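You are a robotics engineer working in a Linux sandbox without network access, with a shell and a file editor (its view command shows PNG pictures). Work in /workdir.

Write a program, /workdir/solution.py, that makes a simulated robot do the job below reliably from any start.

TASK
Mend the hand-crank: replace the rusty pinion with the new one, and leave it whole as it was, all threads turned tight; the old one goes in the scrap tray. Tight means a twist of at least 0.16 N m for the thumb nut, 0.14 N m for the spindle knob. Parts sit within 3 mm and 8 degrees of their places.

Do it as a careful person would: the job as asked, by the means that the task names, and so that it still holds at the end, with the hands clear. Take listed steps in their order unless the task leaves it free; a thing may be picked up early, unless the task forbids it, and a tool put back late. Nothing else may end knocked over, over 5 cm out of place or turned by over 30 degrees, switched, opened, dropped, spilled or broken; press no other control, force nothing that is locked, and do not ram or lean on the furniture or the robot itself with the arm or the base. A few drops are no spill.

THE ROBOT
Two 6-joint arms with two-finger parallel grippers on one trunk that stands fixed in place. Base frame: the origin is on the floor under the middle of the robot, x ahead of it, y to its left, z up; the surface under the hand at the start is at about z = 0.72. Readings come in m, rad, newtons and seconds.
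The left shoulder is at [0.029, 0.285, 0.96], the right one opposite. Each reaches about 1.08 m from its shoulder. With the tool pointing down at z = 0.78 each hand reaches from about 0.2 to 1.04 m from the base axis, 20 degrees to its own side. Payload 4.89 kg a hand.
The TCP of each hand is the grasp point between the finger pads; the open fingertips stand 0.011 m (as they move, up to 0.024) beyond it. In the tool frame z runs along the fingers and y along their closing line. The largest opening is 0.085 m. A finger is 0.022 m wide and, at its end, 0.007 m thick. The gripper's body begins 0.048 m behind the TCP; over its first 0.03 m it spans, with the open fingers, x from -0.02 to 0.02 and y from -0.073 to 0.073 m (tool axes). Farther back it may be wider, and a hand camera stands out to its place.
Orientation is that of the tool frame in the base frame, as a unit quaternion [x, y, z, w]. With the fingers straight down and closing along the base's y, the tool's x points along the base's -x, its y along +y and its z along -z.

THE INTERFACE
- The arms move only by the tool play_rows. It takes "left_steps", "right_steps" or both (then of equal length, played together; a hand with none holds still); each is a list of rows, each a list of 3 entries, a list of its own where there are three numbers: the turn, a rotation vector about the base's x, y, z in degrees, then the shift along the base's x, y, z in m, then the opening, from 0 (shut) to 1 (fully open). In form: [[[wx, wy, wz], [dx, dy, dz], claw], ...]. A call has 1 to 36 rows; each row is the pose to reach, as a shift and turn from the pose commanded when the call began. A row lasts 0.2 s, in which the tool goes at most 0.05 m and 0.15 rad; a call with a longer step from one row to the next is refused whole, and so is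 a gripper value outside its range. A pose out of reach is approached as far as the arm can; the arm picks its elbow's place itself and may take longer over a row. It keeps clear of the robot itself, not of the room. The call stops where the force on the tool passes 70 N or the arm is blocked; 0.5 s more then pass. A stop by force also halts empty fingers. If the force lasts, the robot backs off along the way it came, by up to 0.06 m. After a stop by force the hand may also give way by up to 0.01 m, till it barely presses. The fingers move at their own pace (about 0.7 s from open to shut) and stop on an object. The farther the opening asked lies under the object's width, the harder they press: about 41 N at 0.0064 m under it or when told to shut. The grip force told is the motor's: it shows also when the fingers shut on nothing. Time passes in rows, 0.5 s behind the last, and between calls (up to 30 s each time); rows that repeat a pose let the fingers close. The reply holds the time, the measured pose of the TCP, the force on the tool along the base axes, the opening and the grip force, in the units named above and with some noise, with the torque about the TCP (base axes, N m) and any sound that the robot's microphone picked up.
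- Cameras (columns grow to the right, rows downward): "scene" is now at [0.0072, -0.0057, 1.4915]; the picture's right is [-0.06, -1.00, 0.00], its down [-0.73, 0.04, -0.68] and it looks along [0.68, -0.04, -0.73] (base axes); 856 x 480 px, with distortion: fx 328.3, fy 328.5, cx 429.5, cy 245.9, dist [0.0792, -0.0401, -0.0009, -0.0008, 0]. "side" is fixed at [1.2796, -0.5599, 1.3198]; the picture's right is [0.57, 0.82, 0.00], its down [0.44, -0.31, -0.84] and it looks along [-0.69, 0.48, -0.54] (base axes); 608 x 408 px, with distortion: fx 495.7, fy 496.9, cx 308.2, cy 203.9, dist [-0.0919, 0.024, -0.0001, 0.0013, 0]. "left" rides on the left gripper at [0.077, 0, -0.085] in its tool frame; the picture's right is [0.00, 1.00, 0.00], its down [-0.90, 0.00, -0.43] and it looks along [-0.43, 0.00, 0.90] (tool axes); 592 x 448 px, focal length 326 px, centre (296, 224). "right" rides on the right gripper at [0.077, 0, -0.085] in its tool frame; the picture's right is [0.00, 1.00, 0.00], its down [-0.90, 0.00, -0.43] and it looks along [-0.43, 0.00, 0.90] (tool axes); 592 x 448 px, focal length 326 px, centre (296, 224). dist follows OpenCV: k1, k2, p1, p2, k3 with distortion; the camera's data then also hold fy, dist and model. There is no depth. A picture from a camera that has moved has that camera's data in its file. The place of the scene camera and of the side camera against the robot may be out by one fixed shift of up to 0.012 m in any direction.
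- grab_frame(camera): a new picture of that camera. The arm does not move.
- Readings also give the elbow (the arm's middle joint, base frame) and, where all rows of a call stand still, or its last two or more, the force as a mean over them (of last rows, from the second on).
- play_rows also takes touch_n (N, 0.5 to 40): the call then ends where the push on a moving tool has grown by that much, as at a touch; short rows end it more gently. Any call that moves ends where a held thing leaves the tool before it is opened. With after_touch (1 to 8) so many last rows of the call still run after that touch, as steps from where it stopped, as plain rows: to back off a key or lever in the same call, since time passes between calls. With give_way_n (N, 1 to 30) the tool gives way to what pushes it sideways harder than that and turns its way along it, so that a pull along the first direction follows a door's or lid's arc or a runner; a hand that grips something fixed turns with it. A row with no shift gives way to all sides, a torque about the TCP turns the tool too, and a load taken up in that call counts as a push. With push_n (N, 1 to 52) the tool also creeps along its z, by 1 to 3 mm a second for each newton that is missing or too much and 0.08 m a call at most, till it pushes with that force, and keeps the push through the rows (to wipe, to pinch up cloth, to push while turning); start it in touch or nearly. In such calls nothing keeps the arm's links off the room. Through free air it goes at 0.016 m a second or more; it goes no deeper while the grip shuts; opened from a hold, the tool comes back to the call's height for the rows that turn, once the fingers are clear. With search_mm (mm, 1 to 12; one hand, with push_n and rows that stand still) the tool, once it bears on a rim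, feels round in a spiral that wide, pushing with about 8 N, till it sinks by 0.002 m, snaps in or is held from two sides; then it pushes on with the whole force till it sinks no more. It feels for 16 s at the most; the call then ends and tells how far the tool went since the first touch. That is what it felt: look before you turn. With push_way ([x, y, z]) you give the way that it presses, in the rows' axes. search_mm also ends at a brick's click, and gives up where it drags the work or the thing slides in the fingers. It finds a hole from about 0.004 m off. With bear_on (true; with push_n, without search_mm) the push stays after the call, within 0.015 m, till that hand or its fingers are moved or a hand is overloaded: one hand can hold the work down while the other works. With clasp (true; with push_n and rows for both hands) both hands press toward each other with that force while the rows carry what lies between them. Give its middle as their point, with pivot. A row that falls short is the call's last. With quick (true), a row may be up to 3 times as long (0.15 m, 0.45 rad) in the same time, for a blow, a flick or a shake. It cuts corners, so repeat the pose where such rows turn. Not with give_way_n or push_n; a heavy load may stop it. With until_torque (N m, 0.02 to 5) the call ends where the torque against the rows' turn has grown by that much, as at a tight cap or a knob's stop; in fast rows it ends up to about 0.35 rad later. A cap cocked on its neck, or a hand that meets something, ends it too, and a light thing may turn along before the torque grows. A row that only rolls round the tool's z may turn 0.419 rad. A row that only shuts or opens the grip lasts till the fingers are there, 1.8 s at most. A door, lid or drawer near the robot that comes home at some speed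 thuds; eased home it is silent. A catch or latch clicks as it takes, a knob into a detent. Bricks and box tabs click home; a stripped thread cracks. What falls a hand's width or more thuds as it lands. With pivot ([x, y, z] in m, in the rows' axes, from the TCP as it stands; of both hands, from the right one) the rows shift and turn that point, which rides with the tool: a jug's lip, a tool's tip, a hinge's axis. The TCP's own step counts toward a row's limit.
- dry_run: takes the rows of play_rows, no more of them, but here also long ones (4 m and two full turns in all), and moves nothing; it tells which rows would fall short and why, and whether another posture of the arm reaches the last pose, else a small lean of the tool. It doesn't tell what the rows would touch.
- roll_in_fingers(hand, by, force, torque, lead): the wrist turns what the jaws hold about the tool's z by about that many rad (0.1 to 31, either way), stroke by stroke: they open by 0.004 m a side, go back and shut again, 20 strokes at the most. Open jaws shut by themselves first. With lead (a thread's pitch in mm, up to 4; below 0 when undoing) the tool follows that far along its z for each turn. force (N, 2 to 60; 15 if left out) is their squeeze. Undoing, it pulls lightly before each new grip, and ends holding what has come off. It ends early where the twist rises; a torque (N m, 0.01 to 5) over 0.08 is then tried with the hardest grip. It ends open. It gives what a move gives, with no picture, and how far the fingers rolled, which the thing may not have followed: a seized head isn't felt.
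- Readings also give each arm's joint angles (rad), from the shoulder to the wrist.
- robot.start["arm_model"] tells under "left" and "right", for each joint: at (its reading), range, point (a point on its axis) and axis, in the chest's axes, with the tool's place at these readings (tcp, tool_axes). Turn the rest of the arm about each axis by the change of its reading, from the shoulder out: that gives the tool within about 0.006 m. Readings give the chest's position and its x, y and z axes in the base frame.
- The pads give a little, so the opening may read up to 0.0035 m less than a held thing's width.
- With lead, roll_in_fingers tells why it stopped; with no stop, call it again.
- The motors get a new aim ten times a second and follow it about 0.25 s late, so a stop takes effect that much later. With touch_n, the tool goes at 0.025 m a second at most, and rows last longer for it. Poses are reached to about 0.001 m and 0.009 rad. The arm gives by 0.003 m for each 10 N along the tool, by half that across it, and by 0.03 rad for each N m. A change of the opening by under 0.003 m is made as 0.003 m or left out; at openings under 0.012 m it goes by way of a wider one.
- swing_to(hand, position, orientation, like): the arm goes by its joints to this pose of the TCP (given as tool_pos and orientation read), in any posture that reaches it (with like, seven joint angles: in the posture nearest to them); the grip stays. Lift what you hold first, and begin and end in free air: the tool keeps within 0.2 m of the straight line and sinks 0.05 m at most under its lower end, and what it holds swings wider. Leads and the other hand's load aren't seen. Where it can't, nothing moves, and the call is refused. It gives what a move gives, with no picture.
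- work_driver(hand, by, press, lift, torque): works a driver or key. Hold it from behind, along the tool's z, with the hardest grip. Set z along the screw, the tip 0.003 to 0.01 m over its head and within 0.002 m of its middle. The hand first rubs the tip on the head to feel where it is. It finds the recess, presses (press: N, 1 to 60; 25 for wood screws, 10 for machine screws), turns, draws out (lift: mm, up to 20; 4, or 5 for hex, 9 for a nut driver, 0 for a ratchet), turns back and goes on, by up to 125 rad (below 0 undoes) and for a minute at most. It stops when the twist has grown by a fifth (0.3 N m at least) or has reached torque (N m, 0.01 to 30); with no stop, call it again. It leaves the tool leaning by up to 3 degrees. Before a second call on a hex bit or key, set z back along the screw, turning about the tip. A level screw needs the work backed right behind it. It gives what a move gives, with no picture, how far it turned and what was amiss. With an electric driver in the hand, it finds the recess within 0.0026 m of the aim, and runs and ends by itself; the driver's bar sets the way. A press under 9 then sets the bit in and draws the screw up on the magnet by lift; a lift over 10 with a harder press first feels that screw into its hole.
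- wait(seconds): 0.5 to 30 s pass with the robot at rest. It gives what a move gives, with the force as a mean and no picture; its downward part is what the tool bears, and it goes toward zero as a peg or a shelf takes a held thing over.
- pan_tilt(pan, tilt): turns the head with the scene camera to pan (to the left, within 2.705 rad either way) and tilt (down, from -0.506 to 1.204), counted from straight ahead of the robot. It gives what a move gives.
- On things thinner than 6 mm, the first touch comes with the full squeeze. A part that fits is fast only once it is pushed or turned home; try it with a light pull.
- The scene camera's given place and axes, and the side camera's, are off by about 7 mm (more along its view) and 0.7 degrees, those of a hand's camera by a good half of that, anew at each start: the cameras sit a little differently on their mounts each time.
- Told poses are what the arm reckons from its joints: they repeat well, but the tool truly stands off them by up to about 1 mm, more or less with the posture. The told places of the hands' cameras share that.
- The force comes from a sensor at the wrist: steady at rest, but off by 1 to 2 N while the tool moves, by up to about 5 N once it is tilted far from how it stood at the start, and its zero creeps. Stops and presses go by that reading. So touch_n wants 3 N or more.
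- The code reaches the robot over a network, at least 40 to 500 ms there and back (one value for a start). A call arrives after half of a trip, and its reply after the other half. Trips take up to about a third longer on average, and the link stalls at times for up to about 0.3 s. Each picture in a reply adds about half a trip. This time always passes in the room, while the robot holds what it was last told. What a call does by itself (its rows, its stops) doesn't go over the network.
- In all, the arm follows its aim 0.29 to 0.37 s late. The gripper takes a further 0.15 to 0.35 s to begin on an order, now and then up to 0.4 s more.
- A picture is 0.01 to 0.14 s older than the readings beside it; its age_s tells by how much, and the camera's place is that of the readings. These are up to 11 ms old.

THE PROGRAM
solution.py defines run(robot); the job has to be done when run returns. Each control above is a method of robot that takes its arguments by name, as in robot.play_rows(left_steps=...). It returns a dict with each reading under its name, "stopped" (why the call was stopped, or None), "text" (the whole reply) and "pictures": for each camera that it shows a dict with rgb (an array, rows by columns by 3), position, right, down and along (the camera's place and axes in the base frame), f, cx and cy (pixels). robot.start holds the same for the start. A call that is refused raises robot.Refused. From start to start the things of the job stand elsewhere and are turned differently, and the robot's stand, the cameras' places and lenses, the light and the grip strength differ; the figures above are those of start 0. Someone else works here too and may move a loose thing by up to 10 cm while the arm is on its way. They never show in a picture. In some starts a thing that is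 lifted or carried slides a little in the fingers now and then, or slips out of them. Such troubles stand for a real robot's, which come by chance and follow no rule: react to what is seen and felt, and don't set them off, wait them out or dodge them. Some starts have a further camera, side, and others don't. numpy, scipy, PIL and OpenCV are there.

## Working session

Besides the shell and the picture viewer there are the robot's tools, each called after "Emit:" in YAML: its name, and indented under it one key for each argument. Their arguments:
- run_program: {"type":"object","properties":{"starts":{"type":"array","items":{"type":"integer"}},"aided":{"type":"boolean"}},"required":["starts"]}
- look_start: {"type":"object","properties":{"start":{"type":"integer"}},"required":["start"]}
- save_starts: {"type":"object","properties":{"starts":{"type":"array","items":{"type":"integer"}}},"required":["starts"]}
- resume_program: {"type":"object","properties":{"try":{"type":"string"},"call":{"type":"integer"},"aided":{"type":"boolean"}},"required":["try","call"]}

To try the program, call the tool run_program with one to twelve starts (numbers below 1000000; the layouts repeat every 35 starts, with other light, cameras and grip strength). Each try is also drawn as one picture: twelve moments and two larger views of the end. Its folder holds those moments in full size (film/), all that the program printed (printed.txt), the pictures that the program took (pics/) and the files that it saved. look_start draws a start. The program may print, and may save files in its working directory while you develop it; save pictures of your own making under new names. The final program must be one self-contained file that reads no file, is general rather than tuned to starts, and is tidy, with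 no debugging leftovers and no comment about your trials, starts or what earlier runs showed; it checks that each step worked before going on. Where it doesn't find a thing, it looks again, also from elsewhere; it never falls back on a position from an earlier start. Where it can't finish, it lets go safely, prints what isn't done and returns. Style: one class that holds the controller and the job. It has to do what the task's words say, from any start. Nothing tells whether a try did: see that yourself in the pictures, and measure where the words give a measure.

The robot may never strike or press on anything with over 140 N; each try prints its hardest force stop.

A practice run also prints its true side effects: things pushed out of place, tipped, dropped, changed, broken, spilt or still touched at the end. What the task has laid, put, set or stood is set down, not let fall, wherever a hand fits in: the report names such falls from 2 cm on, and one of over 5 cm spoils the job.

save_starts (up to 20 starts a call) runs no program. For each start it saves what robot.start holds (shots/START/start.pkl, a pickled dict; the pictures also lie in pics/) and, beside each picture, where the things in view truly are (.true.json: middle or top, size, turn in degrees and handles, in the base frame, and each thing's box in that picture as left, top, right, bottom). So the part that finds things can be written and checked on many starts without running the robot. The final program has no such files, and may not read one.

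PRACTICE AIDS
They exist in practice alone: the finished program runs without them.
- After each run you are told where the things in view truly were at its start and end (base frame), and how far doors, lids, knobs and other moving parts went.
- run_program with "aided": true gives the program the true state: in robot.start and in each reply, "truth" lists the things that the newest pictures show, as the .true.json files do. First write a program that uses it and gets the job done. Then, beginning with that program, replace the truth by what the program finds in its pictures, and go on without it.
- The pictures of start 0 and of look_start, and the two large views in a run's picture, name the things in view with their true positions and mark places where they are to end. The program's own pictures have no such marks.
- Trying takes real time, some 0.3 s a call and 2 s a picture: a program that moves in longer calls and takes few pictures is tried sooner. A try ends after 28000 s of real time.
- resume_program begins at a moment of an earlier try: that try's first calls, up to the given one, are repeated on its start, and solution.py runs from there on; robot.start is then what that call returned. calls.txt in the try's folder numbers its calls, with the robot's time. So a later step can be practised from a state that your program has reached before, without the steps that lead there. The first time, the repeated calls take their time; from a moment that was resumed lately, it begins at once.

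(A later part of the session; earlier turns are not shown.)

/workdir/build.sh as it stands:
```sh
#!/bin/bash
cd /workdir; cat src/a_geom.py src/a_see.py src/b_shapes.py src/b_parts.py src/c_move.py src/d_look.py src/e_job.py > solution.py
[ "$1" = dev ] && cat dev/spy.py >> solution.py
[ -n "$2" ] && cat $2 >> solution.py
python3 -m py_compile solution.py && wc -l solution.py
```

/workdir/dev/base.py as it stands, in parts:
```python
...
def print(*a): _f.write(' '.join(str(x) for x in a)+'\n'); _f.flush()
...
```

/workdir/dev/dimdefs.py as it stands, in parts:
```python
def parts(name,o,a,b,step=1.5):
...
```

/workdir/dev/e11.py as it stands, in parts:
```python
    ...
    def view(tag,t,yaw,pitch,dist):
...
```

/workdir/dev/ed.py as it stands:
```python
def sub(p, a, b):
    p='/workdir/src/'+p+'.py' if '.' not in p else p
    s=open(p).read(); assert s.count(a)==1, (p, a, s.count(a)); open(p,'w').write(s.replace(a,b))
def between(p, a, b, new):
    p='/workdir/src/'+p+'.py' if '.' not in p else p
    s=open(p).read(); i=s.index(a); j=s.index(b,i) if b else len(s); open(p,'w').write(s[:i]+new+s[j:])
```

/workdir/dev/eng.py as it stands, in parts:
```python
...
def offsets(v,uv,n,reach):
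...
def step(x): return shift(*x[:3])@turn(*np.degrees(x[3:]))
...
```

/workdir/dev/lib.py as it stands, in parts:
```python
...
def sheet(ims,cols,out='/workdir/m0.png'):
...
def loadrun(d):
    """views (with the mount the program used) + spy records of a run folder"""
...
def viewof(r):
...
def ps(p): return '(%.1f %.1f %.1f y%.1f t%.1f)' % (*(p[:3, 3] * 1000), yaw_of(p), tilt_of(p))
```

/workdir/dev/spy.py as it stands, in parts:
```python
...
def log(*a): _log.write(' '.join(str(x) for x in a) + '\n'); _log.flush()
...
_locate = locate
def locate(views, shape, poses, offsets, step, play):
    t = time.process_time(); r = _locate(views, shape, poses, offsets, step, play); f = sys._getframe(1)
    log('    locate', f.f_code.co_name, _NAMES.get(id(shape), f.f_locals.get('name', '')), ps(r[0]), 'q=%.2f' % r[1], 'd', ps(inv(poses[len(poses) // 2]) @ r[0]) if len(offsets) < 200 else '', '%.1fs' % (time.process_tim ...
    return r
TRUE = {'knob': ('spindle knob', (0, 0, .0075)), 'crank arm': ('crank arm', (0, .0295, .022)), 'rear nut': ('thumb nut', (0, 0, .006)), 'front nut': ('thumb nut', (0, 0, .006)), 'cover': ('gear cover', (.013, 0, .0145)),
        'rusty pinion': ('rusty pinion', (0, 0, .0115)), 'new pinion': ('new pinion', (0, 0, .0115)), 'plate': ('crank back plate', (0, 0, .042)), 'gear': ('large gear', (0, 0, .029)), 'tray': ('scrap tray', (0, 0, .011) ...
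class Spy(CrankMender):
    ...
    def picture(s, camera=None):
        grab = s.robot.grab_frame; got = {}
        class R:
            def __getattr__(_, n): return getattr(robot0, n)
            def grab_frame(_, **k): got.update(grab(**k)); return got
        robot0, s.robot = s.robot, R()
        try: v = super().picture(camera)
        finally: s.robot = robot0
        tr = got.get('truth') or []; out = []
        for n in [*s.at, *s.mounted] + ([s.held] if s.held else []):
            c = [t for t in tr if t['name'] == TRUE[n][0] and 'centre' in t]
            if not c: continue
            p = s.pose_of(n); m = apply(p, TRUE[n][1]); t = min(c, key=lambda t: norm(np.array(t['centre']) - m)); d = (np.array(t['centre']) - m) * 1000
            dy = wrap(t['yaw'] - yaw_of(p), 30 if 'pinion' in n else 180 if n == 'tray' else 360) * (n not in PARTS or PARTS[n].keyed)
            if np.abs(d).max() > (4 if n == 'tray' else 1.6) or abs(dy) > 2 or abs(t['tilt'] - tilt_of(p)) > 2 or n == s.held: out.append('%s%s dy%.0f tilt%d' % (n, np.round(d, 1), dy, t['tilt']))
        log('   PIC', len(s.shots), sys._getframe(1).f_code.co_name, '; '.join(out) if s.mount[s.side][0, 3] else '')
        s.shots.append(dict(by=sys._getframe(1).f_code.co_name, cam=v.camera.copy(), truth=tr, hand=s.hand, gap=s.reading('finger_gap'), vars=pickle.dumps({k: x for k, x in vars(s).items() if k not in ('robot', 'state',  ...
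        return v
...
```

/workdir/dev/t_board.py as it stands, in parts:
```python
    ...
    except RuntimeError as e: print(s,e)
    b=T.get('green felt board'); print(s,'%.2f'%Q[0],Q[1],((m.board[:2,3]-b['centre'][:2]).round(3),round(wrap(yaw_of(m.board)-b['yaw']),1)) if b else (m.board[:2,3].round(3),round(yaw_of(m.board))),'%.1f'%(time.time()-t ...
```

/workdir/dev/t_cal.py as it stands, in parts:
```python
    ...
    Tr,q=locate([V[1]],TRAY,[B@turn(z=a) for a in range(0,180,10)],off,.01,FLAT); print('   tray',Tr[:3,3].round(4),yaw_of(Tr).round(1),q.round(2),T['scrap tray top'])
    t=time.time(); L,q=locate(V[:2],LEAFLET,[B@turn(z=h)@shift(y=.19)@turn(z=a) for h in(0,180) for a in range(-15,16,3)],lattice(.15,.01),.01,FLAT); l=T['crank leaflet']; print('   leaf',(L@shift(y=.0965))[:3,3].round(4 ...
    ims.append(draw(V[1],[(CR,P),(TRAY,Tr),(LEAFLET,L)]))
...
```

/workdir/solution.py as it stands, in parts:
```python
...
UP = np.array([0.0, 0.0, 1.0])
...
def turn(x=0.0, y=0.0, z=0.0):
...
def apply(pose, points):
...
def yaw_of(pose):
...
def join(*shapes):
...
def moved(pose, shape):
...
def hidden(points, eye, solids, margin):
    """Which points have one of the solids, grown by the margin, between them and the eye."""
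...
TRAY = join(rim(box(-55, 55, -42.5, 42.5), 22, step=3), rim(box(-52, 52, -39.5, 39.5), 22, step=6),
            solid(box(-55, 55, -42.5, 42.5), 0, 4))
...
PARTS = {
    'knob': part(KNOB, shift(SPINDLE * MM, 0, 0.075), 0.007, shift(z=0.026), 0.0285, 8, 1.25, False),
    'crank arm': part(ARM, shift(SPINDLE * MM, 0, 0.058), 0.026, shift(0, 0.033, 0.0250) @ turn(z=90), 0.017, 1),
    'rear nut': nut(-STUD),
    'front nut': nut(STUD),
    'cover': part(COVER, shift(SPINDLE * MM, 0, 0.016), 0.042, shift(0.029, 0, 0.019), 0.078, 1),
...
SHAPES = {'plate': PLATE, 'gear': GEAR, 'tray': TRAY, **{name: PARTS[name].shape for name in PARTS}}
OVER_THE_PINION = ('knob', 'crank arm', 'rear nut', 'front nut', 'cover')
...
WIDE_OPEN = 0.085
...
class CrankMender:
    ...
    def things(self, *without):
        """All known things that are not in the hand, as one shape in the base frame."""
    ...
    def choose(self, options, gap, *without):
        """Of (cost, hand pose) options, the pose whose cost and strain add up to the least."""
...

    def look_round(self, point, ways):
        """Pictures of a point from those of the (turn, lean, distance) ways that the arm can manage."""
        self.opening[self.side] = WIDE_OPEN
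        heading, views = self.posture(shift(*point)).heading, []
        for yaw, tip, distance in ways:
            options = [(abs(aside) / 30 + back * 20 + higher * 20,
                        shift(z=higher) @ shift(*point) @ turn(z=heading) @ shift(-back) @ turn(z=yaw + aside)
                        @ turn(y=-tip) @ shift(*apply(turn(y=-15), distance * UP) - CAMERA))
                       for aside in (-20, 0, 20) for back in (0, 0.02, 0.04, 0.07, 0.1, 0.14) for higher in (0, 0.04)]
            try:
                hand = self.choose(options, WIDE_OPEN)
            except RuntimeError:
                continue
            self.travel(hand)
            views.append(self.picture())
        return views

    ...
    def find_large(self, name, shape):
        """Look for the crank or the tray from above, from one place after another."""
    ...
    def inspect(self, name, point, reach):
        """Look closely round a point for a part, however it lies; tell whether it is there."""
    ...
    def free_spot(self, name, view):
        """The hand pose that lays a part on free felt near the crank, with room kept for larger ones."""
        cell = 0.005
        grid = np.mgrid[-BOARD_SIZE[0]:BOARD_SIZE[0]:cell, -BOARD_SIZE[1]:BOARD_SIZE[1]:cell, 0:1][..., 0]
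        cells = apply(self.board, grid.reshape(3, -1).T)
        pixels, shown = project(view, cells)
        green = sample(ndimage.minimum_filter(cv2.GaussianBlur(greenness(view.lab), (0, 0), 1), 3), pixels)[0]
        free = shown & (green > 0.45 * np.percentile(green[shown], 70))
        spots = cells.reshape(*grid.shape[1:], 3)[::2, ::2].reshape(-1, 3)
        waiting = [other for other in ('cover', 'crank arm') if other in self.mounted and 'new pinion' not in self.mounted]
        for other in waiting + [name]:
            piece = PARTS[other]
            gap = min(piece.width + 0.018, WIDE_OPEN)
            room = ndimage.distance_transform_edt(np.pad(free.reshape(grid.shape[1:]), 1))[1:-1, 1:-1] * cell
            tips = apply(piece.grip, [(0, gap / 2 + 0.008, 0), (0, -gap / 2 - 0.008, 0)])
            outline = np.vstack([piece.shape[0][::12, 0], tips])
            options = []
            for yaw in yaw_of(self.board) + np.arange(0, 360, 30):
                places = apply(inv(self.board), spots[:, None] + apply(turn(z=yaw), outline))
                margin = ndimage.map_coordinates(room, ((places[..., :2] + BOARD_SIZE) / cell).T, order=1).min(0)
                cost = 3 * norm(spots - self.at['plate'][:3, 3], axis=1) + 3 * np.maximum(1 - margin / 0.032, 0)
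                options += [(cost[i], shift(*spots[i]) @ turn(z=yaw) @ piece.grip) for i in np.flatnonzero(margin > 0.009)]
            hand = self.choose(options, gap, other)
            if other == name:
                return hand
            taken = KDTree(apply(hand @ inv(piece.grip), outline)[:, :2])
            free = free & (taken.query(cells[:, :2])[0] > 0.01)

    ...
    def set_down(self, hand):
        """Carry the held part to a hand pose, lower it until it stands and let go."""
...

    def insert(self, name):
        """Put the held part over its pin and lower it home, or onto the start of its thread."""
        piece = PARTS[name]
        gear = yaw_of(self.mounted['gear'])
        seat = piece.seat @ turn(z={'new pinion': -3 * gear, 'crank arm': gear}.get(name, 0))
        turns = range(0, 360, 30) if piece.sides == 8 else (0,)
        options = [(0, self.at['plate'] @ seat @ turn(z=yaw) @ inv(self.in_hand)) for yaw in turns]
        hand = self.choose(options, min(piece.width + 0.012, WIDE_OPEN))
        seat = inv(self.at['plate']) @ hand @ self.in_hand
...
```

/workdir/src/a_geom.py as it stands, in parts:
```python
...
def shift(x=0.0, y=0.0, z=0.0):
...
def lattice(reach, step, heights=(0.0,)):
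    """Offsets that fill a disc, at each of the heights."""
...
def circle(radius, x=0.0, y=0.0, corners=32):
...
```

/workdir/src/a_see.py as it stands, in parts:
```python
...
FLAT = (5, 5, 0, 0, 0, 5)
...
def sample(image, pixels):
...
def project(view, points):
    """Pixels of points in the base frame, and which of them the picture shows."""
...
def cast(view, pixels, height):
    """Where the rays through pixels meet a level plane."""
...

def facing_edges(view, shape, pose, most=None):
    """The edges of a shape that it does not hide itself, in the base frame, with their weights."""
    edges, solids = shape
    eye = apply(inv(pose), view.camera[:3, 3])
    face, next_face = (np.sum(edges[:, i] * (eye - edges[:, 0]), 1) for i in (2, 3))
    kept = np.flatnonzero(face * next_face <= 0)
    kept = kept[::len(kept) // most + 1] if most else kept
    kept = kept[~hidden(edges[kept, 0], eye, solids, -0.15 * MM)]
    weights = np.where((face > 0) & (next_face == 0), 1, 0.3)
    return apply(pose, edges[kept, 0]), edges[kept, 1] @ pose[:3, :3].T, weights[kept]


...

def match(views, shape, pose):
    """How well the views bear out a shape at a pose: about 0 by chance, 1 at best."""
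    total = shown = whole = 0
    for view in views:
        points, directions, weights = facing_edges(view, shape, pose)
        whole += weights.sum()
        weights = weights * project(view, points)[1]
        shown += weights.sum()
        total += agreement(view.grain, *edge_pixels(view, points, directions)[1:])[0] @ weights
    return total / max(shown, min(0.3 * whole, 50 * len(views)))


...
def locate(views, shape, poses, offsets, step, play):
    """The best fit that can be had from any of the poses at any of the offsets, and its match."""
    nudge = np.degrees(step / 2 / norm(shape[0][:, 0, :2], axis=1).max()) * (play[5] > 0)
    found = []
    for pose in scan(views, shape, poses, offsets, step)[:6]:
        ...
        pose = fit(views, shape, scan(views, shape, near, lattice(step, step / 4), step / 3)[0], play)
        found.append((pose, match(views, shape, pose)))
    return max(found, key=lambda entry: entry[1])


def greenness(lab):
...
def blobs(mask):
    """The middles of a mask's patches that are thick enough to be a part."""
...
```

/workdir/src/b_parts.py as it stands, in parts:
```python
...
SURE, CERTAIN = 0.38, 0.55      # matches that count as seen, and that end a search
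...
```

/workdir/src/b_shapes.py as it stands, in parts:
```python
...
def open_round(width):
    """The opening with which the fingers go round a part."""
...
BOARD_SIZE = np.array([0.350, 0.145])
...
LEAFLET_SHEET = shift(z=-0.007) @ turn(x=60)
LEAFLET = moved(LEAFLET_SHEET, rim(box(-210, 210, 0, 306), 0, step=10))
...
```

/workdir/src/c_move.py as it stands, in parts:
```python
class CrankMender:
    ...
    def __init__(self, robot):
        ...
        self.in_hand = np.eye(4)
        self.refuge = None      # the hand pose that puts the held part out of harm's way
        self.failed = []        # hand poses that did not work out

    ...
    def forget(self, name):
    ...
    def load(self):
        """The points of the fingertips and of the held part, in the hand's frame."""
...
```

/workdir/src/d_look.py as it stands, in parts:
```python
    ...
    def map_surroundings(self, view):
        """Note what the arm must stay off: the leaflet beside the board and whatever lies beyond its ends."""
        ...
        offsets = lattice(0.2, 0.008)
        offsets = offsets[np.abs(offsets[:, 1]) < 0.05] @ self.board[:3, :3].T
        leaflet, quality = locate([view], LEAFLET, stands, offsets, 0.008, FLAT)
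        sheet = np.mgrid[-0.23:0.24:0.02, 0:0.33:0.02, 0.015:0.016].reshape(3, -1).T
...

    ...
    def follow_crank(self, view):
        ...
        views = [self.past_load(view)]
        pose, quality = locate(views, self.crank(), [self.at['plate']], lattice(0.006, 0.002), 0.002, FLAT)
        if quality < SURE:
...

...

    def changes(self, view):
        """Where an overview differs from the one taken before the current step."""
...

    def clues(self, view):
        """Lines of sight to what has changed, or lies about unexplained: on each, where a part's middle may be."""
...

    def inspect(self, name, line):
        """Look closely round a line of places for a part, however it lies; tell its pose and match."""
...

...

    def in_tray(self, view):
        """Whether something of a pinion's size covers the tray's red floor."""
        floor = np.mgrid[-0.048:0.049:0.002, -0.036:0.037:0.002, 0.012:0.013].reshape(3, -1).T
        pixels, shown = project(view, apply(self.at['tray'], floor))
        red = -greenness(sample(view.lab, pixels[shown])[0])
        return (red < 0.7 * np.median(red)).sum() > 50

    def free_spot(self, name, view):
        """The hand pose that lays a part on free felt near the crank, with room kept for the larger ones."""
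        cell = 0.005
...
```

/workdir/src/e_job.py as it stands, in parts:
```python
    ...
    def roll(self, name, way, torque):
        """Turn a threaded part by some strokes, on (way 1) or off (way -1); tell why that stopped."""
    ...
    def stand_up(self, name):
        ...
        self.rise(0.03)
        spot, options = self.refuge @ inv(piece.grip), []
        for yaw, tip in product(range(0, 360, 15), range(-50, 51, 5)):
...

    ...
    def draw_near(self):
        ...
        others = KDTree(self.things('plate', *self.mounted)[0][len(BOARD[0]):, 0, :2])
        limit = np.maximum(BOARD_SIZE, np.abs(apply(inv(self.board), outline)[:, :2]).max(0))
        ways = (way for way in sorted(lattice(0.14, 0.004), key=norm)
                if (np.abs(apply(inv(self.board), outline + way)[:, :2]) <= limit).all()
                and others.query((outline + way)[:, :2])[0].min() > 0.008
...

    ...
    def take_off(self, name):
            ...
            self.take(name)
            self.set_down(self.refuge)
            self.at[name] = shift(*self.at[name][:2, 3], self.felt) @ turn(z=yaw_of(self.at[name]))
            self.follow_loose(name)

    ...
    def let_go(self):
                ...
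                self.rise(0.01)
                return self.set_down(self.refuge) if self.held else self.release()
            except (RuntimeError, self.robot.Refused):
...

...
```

```bash
cd /workdir && python3 - <<'E'
exec(open('/workdir/dev/ed.py').read())
sub('d_look','"""The hand pose that lays a part on free felt near the crank, with room kept for the larger ones."""','"""A pose for a part on free felt near the crank, with room kept for the larger parts."""')
sub('d_look',"        spots = cells.reshape",'''        if name in self.at and abs(self.at[name][2, 3] - self.felt) < 0.003:
            free |= hidden(cells, view.camera[:3, 3], moved(self.at[name], SHAPES[name])[1], 0.007)
        free &= ~hidden(cells, view.camera[:3, 3], self.things(name)[1], 0)
        spots = cells.reshape''')
sub('d_look',"gap = min(piece.width + 0.018, WIDE_OPEN)","gap = open_round(piece.width)")
sub('d_look','''            hand = self.choose(options, gap, other)
            if other == name:
                return hand
            taken = KDTree(apply(hand @ inv(piece.grip), outline)[:, :2])''','''            spot = self.choose(options, gap, other) @ inv(piece.grip)
            if other == name:
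                return spot
            taken = KDTree(apply(spot, outline)[:, :2])''')
sub('c_move',"the hand pose that puts the held part out of harm's way","a free spot for the part that the current step handles")
sub('e_job',"spot, options = self.refuge @ inv(piece.grip), []","spot, options = self.refuge, []")
sub('e_job',"    def insert(self",'''    def lay_aside(self):
        piece = PARTS[self.held]
        spin = yaw_of(piece.grip @ self.in_hand) * (piece.sides == 8)
        self.set_down(self.refuge @ turn(z=spin) @ inv(self.in_hand))

    def insert(self''')
sub('e_job',"            self.set_down(self.refuge)\n","            self.lay_aside()\n")
sub('e_job',"self.set_down(self.refuge) if","self.lay_aside() if")
sub('dev/spy.py',"if s.mount[s.side][0, 3] else","if s.side in s.mount else")
sub('dev/spy.py',"        log('   PIC'","        for n in s.lost:\n            out += ['LOST %s %s tilt%d' % (n, t['centre'], t['tilt']) for t in tr if t['name'] == TRUE[n][0] and 'centre' in t]\n        log('   PIC'")
sub('dev/spy.py',"if k not in ('robot', 'state', 'surroundings')","if k not in ('robot', 'state', 'before')")
E
./build.sh dev; python3 -m pyflakes solution.py 2>/dev/null | head
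cat > dev/off.py <<'E'
# offline harness: the real class on recorded pictures
exec(open('/workdir/dev/lib.py').read())
exec(''.join(open(f'/workdir/src/{f}.py').read() for f in ('c_move','d_look','e_job')))
def mender(r):
    m=object.__new__(CrankMender); m.lost={}; m.before=None; m.lookout={}; m.surroundings=-UP[None]; vars(m).update(pickle.loads(pickle.dumps(r['vars']))); return m
def true(r,n): return [t for t in r['truth'] if t['name']==n and 'centre' in t]
E
python3 - <<'E'
exec(open('/workdir/dev/off.py').read())
for s in (1,2,4,5,12,15,17,23):
    R=loadrun(f'data/r18/{s}'); i=[k for k,r in enumerate(R) if 'tray' in r['vars']['at']][0]
    r=R[i-1]; m=mender(r); v=viewof(r); m.overview=lambda p:v; m.find_large('tray',TRAY); t=true(r,'scrap tray')[0]
    out=[np.round((m.at['tray'][:2,3]-t['centre'][:2])*1000,1), m.in_tray(v)]
    v=viewof(R[i-2]); L=m.clues(v); t=true(R[i+1],'new pinion') or true(R[i-2],'new pinion'); out.append(np.round([norm((l[0]-t[0]['centre'])[:2])*1000 for l in L]))
    j=[k for k,r in enumerate(R) if r['by']=='look_round'][-3:]; m.look_round=lambda *a:[viewof(R[k]) for k in j]; t=true(R[j[0]],'new pinion')[0]
    t0=time.time(); p,q=m.inspect('new pinion',min(L,key=lambda l:norm(l[0]-t['centre']))) if L else (None,0)
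    print(s,*out,ps(p) if p is not None else None,round(q,2),round(time.time()-t0,1))
R=loadrun('data/r17')
m=mender(R[19]); m.before=viewof(R[17]); v=viewof(R[19]); m.forget('crank arm'); print([np.round(l[0],3) for l in m.clues(v)], m.changes(v).sum())
m=mender(R[35]); print(m.in_tray(viewof(R[32])), m.in_tray(viewof(R[26])))
m=mender(R[25]); t0=time.time(); print(ps(m.free_spot('cover',viewof(R[25]))),ps(m.at['cover']),time.time()-t0)
E
```

```text
1339 solution.py
1 [1.4 0.7] False [ 80.  79.  78.  77.  76.  76.  75.  74.  73.  72.  72.  71.  70.  69.
  69.  68.  67.  66.  66.  65.  64.  64.  63.  62.  62.  61.  61.  60.
  60.  59.  59.  58.  58.  57.  57.  56.  56.  56.  55.  55.  55.  53.
  59.  79.  78.  77.  76.  76.  75.  74.  73.  72.  72.  71.  70.  69.
  68.  68.  67.  66.  66.  65.  64.  63.  63.  62.  62.  61.  60.  60.
  59.  59.  58.  58.  57.  57.  56.  56.  55.  55.  54.  54.  54.  54.
 132.   5. 155. 565. 569. 205. 257. 253. 619. 585. 285. 337. 384. 467.] (509.2 -200.4 727.5 y8.2 t0.8) 0.62 3.9Traceback (most recent call last):
  File "<stdin>", line 4, in <module>
IndexError: list index out of range
```

```bash
cd /workdir && cat > dev/t_clue.py <<'E'
exec(open('/workdir/dev/off.py').read())
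ims=[]
for s in (1,2,4,5,12,15,17,23,0):
    R=loadrun(f'data/r18/{s}' if s else 'data/r17'); i=[k for k,r in enumerate(R) if 'tray' in r['vars']['at']][0]
    k=[k for k,r in enumerate(R) if r['by']=='overview' and R[k-1]['by']=='look_round'][0] if s else 25
    m=mender(R[i if s else 25]); v=viewof(R[k])
    if not s:
        for n in OVER_THE_PINION: m.forget(n)
    L=m.clues(v); im=v.rgb[:,:,::-1].copy()
    for n,l in enumerate(L): c=tuple(project(v,l[:1])[0][0].astype(int)); cv2.circle(im,c,14,(255,255,0),1); cv2.putText(im,str(n),(c[0]+14,c[1]),0,.6,(255,255,0),2)
    ims.append(cv2.resize(im,None,fx=.7,fy=.7,interpolation=cv2.INTER_AREA))
sheet(ims,3)
E
python3 - <<'E'
exec(open('/workdir/dev/ed.py').read())
between('a_see','def blobs',None,'''def blobs(mask):
    """The middles of a mask's patches that are thick enough to be a part, the most clear-cut first."""
    mask = cv2.morphologyEx(mask.astype(np.uint8), cv2.MORPH_CLOSE, np.ones((3, 3)))
    depth = cv2.GaussianBlur(cv2.distanceTransform(mask, cv2.DIST_L2, 5), (0, 0), 1.5)
    peaks = np.argwhere((depth > 3.8) & (depth == ndimage.maximum_filter(depth, 21)))[:, ::-1]
    found = []
    for x, y in peaks:
        ring = sample(depth, circle(1.5 * depth[y, x] + 6, x, y))[0] / depth[y, x]
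        ridge = np.minimum(ring, np.roll(ring, len(ring) // 2)).max()
        found += [(ridge, x, y)] * int(ridge < 0.65)
    return np.reshape(sorted(found), (-1, 3))[:, 1:]
''')
E
python3 dev/t_clue.py
```

```text
(no output)
```

View /workdir/m0.png

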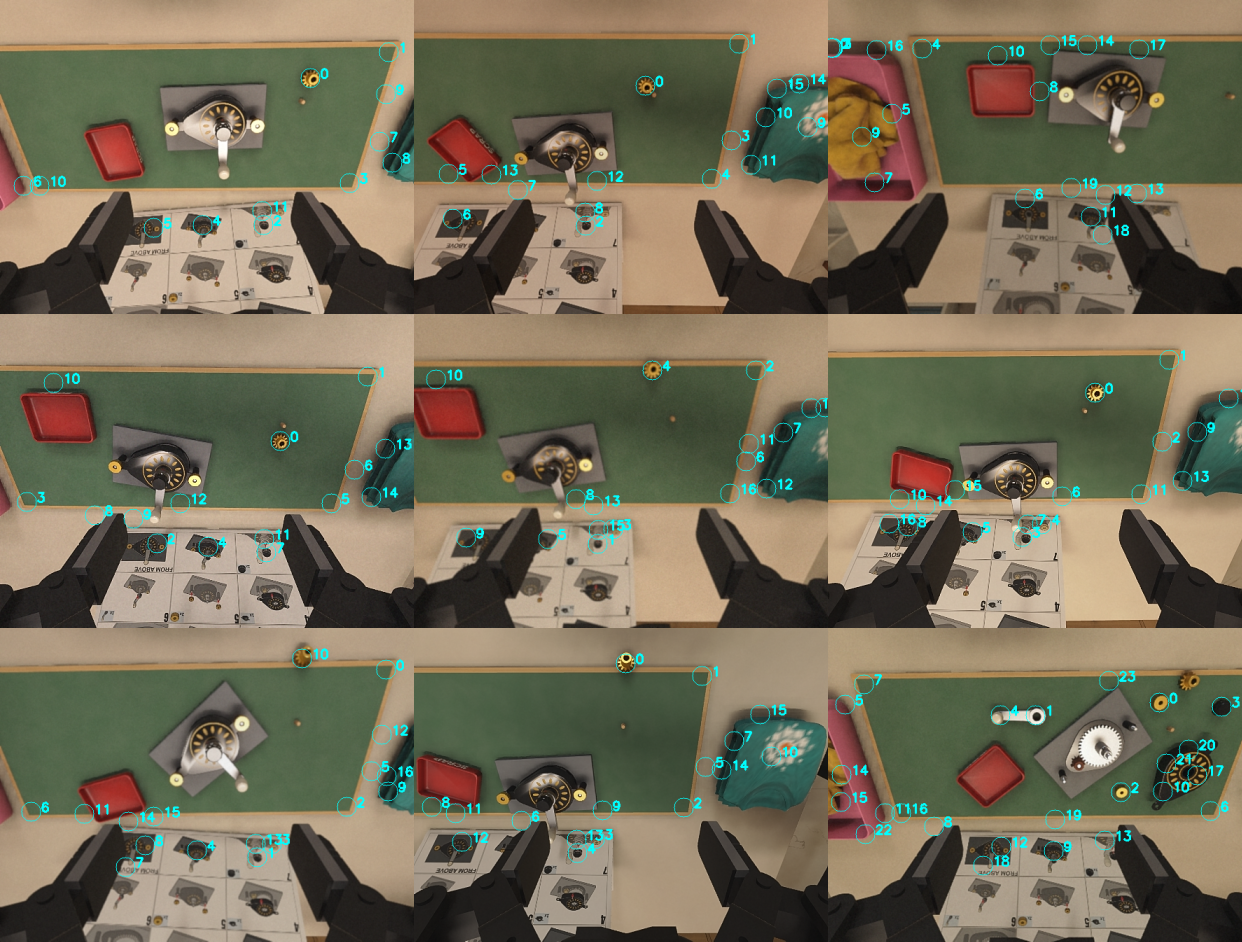

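```bash
cd /workdir && python3 - <<'E'
exec(open('/workdir/dev/ed.py').read())
between('d_look',"    def changes","    def inspect",'''    def off_board(self, points):
        """How far outside the board's outline points are; below zero within it."""
        return (np.abs(apply(inv(self.board), points)[..., :2]) - BOARD_SIZE).max(-1)

    def changes(self, view):
        """Where an overview differs from the one taken before the current step."""
        if self.before is None or not np.allclose(view.camera, self.before.camera, atol=0.015):
            return np.zeros(view.lab.shape[:2], bool)
        places = cast_all(view, self.felt + 0.03)
        pixels = project(self.before, places.reshape(-1, 3))[0].reshape(*places.shape[:2], 2)
        was, now = (cv2.GaussianBlur(lab, (0, 0), 2) for lab in (sample(self.before.lab, pixels), view.lab))
        return norm(now - was, axis=2) > 7

    def strange(self, view):
        """Where a picture shows neither felt nor table."""
        light = view.lab[..., :1] + 16
        tone, off = np.dstack([np.log(light) / 0.5, view.lab[..., 1:] / light / 0.14]), self.off_board(cast_all(view, self.felt))
        felt, table = (norm(tone - np.median(tone[where], 0), axis=2) < 1 for where in (off < 0, abs(off - 0.025) < 0.02))
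        return ~felt & ~(table & (off > -0.01))

    def clues(self, view):
        """Lines of sight to what has changed, or lies about unexplained: on each, where a part's middle may be."""
        eye, solids, lines = view.camera[:3, 3], self.things()[1], []
        for mask, anywhere in ((self.changes(view), True), (self.strange(view), False)):
            for pixel in blobs(mask)[:, None]:
                ray = np.vstack([cast(view, pixel, self.felt + height) for height in np.arange(-0.002, 0.13, 0.003)])
                lowest = hidden(ray, eye, solids, 0 if anywhere else 0.004).sum()
                line = ray[lowest:lowest + 6]
                if (len(line) and (anywhere or not lowest) and project(view, line)[1].all()
                        and self.off_board(line[0]) < (0.3 if anywhere else 0.11)
                        and norm((self.surroundings - line[0])[:, :2], axis=1).min() > 0.015):
                    lines.append(line)
        return lines

''')
sub('a_see',"def facing_edges",'''def cast_all(view, height):
    rows, columns = view.lab.shape[:2]
    return cast(view, np.mgrid[:columns, :rows].T.reshape(-1, 2), height).reshape(rows, columns, 3)


def facing_edges''')
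sub('e_job','''        limit = np.maximum(BOARD_SIZE, np.abs(apply(inv(self.board), outline)[:, :2]).max(0))
''','''        overhang = max(self.off_board(outline).max(), 0)
''')
sub('e_job',"(np.abs(apply(inv(self.board), outline + way)[:, :2]) <= limit).all()","self.off_board(outline + way).max() <= overhang")
sub('dev/t_clue.py',"    L=m.clues(v);","    m.map_surroundings(v); L=m.clues(v);")
sub('dev/t_clue.py',"fx=.7,fy=.7","fx=.55,fy=.55")
E
python3 dev/t_clue.py
python3 - <<'E'
exec(open('/workdir/dev/off.py').read())
for s in (1,2,4,5,12,15,17,23):
    R=loadrun(f'data/r18/{s}'); i=[k for k,r in enumerate(R) if 'tray' in r['vars']['at']][0]; T=truth.load(s)
    r=R[i-1]; m=mender(r); v=viewof(r); m.overview=lambda p:v; m.find_large('tray',TRAY); t=[t for r in R for t in true(r,'scrap tray')]
    out=[np.round((m.at['tray'][:2,3]-t[0]['centre'][:2])*1000,1) if t else ps(m.at['tray']), m.in_tray(v)]
    j=[k for k,r in enumerate(R) if r['by']=='look_round'][-3:]; m.look_round=lambda *a:[viewof(R[k]) for k in j]; t=true(R[j[0]],'new pinion')[0]
    t0=time.time(); p,q=m.inspect('new pinion',lattice(0,1,np.arange(-.002,.015,.003))+(t['centre'][0]+.004,t['centre'][1]-.003,.727))
    print(s,*out,ps(p) if p is not None else None,round(q,2),round(time.time()-t0,1))
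R=loadrun('data/r17')
m=mender(R[19]); m.before=viewof(R[17]); v=viewof(R[19]); m.map_surroundings(v); m.forget('crank arm'); print([np.round(l[0],3) for l in m.clues(v)], m.changes(v).sum())
m=mender(R[35]); print(m.in_tray(viewof(R[32])), m.in_tray(viewof(R[26])))
m=mender(R[25]); t0=time.time(); print(ps(m.free_spot('cover',viewof(R[25]))),ps(m.at['cover']),time.time()-t0)
E
```

```text
1 [1.4 0.7] False (509.2 -200.4 727.5 y8.3 t0.9) 0.62 4.0
2 [-0.3 -1.3] False (668.5 -70.6 727.2 y6.3 t0.3) 0.59 4.0
4 [-0.2  0.4] False (768.2 217.5 728.2 y0.2 t0.4) 0.58 3.7
5 [-1.  -1.7] False (610.6 45.8 728.1 y6.7 t0.6) 0.6 3.9
12 [-1.1 -1.8] False (663.6 -96.3 728.5 y23.3 t0.6) 0.45 3.8
15 [ 1.  -1.4] False (655.8 -5.8 727.8 y9.4 t0.5) 0.59 3.8
17 [3.1 0.1] True (598.5 -187.3 726.3 y14.8 t26.0) 0.6 3.8
23 [-1.3 -0.6] False (672.1 -202.2 726.9 y-1.4 t27.5) 0.65 3.9
[array([ 0.812, -0.171,  0.725]), array([ 0.7  , -0.121,  0.785]), array([ 0.651, -0.008,  0.725]), array([ 0.68 , -0.081,  0.773]), array([ 0.857, -0.176,  0.725]), array([ 1.046, -0.265,  0.725]), array([ 0.809, -0.173,  0.725]), array([ 1.045, -0.265,  0.725]), array([ 0.884, -0.178,  0.725]), array([ 1.044, -0.264,  0.725]), array([ 1.043, -0.264,  0.725]), array([ 1.042, -0.264,  0.725]), array([ 0.417, -0.197,  0.725]), array([ 1.04 , -0.264,  0.725]), array([ 1.039, -0.264,  0.725]), array([ 1.038, -0.264,  0.725]), array([ 1.037, -0.264,  0.725])] 10819
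True False
(537.7 -43.7 726.9 y53.9 t0.0) (538.8 -44.0 726.2 y54.1 t0.4) 0.1964406967163086
```

View /workdir/m0.png

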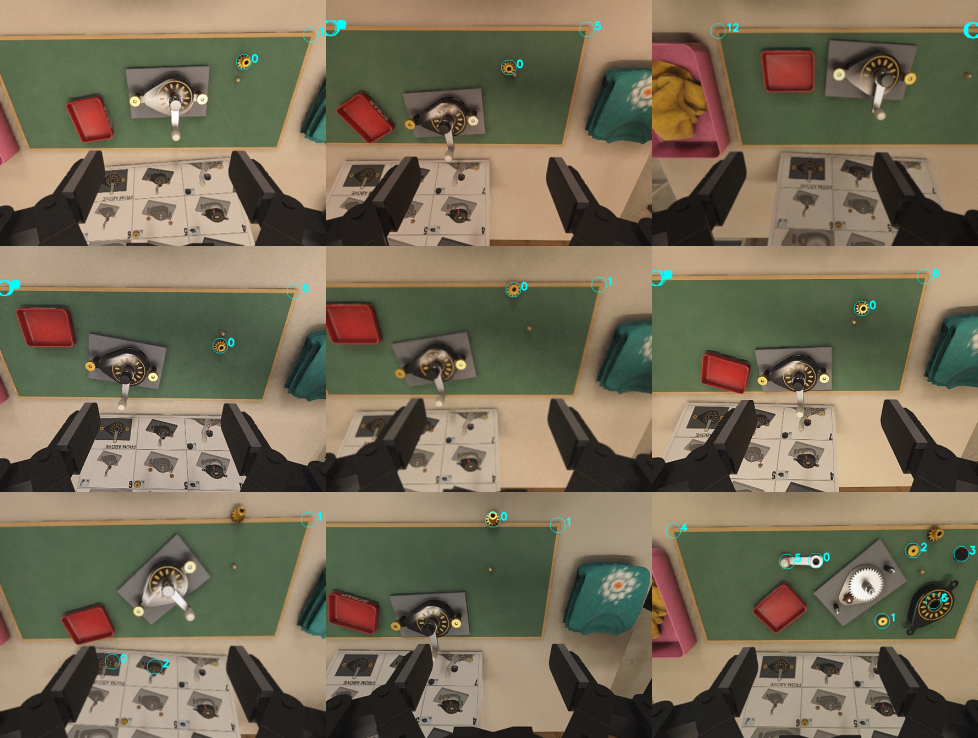

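```bash
cd /workdir && python3 - <<'E'
exec(open('/workdir/dev/ed.py').read())
sub('a_see',"return total / max(shown, min(0.3 * whole, 50 * len(views)))","return total / max(shown, share * whole)")
sub('a_see','''def match(views, shape, pose):
    """How well the views bear out a shape at a pose: about 0 by chance, 1 at best."""''','''def match(views, shape, pose, share):
    """How well the views bear out a shape at a pose, of which this share must show: 0 by chance, 1 at best."""''')
sub('a_see',"def locate(views, shape, poses, offsets, step, play):","def locate(views, shape, poses, offsets, step, play, share=0.3):")
sub('a_see',"match(views, shape, pose)))","match(views, shape, pose, share)))")
sub('a_see',"    depth = cv2.GaussianBlur(cv2.distanceTransform(mask, cv2.DIST_L2, 5), (0, 0), 1.5)","    depth = cv2.GaussianBlur(cv2.distanceTransform(np.pad(mask[1:-1, 1:-1], 1), cv2.DIST_L2, 5), (0, 0), 1.5)")
sub('d_look',"lattice(0.006, 0.002), 0.002, FLAT)","lattice(0.006, 0.002), 0.002, FLAT, 0.08)")
between('d_look',"    def in_tray","    def free_spot",'''    def in_tray(self, view):
        """Whether something of a pinion's size covers the tray's red floor."""
        floor = np.mgrid[-0.048:0.049:0.002, -0.036:0.037:0.002, 0.016:0.017]
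        pixels, shown = project(view, apply(self.at['tray'], floor.reshape(3, -1).T))
        red = -greenness(sample(view.lab, pixels)[0])
        rusty = shown & (red > 0.1) & (red < 0.7 * np.median(red[shown]))
        return ndimage.uniform_filter(rusty.reshape(floor.shape[1:3]) * 1.0, 9, mode='constant').max() > 0.55

''')
sub('dev/spy.py',"def locate(views, shape, poses, offsets, step, play):","def locate(views, shape, poses, offsets, step, play, *a):")
sub('dev/spy.py',"_locate(views, shape, poses, offsets, step, play)","_locate(views, shape, poses, offsets, step, play, *a)")
E
python3 dev/t_clue.py
python3 - <<'E'
exec(open('/workdir/dev/off.py').read())
uf=ndimage.uniform_filter
def u(*a,**k): r=uf(*a,**k); print(round(r.max(),2),end=' '); return r
ndimage.uniform_filter=u
for s in (1,2,4,5,12,15,17,23):
    R=loadrun(f'data/r18/{s}'); i=[k for k,r in enumerate(R) if 'tray' in r['vars']['at']][0]
    r=R[i-1]; m=mender(r); v=viewof(r); m.overview=lambda p:v; m.find_large('tray',TRAY); m.in_tray(v)
R=loadrun('data/r17')
m=mender(R[35]); print(m.in_tray(viewof(R[32])), m.in_tray(viewof(R[27])), m.in_tray(viewof(R[26])))
E
```

```text
0.2 0.02 0.12 0.12 0.1 0.12 0.32 0.09 1.0 1.0 0.06 True True False
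```

View /workdir/m0.png

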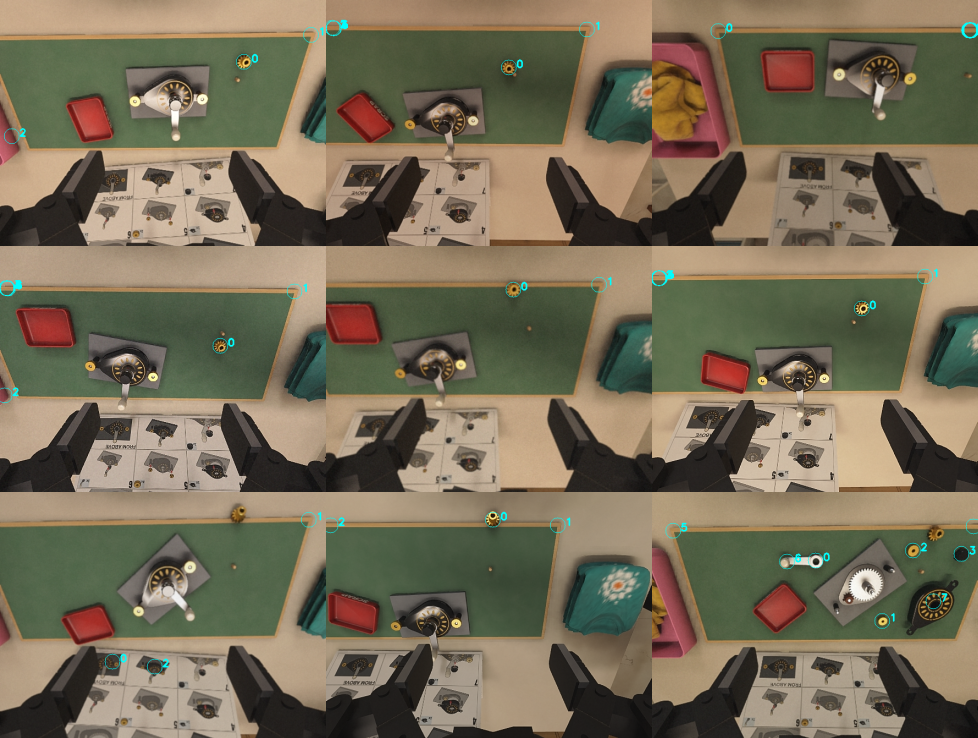

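```bash
cd /workdir && grep -h LEAFLET data/r18/*/log.txt | cut -c28-80 | paste - - ; python3 - <<'E'
exec(open('/workdir/dev/ed.py').read())
sub('d_look',"offsets[np.abs(offsets[:, 1]) < 0.05]","offsets[np.abs(offsets[:, 1]) < 0.035]")
sub('d_look',"stands, offsets, 0.008, FLAT)","stands, offsets, 0.008, FLAT, 0.6)")
exec(open('/workdir/dev/off.py').read())
for s in range(35):
    T=truth.load(s); b=T.get('green felt board'); l=T.get('crank leaflet')
    if b and l:
        k='centre' if 'centre' in b else 'middle'; B=shift(*b[k])@turn(z=b['yaw']); print(s,b['yaw'],np.round(apply(inv(B),l[k])[:2],2),l['yaw']-b['yaw'],end=' | ')
_l=locate
def locate(*a): r=_l(*a); print(ps(r[0]),round(r[1],2)); return r
print()
for s in (1,2,4,5,12,15,17,23):
    R=loadrun(f'data/r18/{s}'); i=[k for k,r in enumerate(R) if 'tray' in r['vars']['at']][0]
    k=[k for k,r in enumerate(R) if r['by']=='overview' and R[k-1]['by']=='look_round'][0]
    mender(R[i]).map_surroundings(viewof(R[k]))
E
```

```text
 LEAFLET (710.7 73.9 727.0 y3.2 t0.0) q=0.88 d  0.2s	 LEAFLET (720.3 23.4 727.3 y-1.9 t0.0) q=0.94 d  0.2s
 LEAFLET (901.9 221.2 727.0 y1.8 t0.0) q=0.79 d  0.2s	 LEAFLET (681.0 178.3 727.2 y-1.4 t0.0) q=0.77 d  0.2
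 LEAFLET (897.0 277.3 727.0 y2.9 t0.0) q=0.82 d  0.2s	 LEAFLET (891.2 274.3 727.1 y2.7 t0.0) q=0.83 d  0.2s
 LEAFLET (777.6 144.5 727.0 y-5.4 t0.0) q=0.92 d  0.3	 LEAFLET (784.2 143.8 727.1 y-5.7 t0.0) q=0.92 d  0.2
 LEAFLET (941.3 165.8 727.0 y-3.9 t0.0) q=0.78 d  0.2	 LEAFLET (939.6 167.2 727.2 y-3.3 t0.0) q=0.78 d  0.3
 LEAFLET (895.8 -186.0 727.0 y-177.2 t0.0) q=0.82 d  	 LEAFLET (895.0 138.5 727.2 y1.2 t0.0) q=0.78 d  0.2s
 LEAFLET (1054.4 -64.5 727.0 y-99.8 t0.0) q=0.74 d  0	 LEAFLET (1056.4 -60.0 727.5 y-99.7 t0.0) q=0.76 d  0
 LEAFLET (717.1 283.4 727.0 y4.5 t0.0) q=0.86 d  0.2s	 LEAFLET (694.3 219.5 727.5 y4.9 t0.0) q=0.76 d  0.2s
0 -6.0 [0.01 0.28] -1.0 | 1 -2.0 [-0.02  0.29] 5.0 | 2 -4.0 [0.06 0.29] 1.0 | 3 4.0 [-0.05  0.29] 6.0 | 5 6.0 [-0.06  0.3 ] 0.0 | 6 2.0 [0.01 0.28] 2.0 | 7 -1.0 [-0.01  0.29] -3.0 | 8 -2.0 [0.1 0.3] -4.0 | 9 -2.0 [0.06 0.29] -4.0 | 17 -1.0 [-0.01  0.28] -5.0 | 20 -1.0 [-0.01  0.28] -2.0 | 21 5.0 [-0.06  0.27] 3.0 | 24 -2.0 [-0.03  0.27] 3.0 | 25 -3.0 [-0.01  0.3 ] -2.0 | 27 7.0 [-0.01  0.3 ] -11.0 | 28 -6.0 [0.02 0.28] -1.0 | 29 -3.0 [0.05 0.29] -3.0 | 30 -4.0 [0.03 0.28] -2.0 | 34 3.0 [-0.07  0.3 ] -3.0 | 
(575.0 63.2 727.3 y5.4 t0.0) 0.43
(939.6 167.2 727.2 y-3.3 t0.0) 0.56
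(1056.4 -60.0 727.5 y-99.7 t0.0) 0.53
(711.1 282.0 727.5 y5.8 t0.0) 0.38
(902.3 225.1 727.2 y1.5 t0.0) 0.45
(891.2 274.3 727.1 y2.7 t0.0) 0.6
(784.2 143.8 727.1 y-5.7 t0.0) 0.38
(895.0 138.5 727.2 y1.2 t0.0) 0.52
```

```bash
cd /workdir && python3 - <<'E'
exec(open('/workdir/dev/ed.py').read())
between('d_look',"    def map_surroundings","    def calibrate",'''    def map_surroundings(self, view):
        """Note what the arm must stay off: the leaflet's slope behind the board and whatever lies beyond its ends."""
        stand = self.board @ shift(y=BOARD_SIZE[1] + 0.05)
        offsets = lattice(0.12, 0.008)
        offsets = offsets[np.abs(offsets[:, 1]) < 0.03] @ self.board[:3, :3].T
        leaflet, quality = locate([view], LEAFLET, [stand @ turn(z=yaw) for yaw in range(-18, 19, 3)], offsets,
                                  0.008, FLAT, 0.6)
        leaflet = leaflet if quality > SURE / 2 else stand
        slope = leaflet @ shift((inv(leaflet) @ stand)[0, 3]) @ LEAFLET_SHEET
        sheet = np.mgrid[-0.32:0.33:0.02, 0:0.33:0.02, 0.015:0.016].reshape(3, -1).T
        ends = np.mgrid[BOARD_SIZE[0] + 0.03:0.6:0.02, -0.2:0.21:0.02, 0.09:0.1].reshape(3, -1).T
        self.surroundings = np.vstack([apply(slope, sheet), apply(self.board, ends), apply(self.board, ends * (-1, 1, 1))])

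''')
E
./build.sh dev
```

```text
1359 solution.py
```

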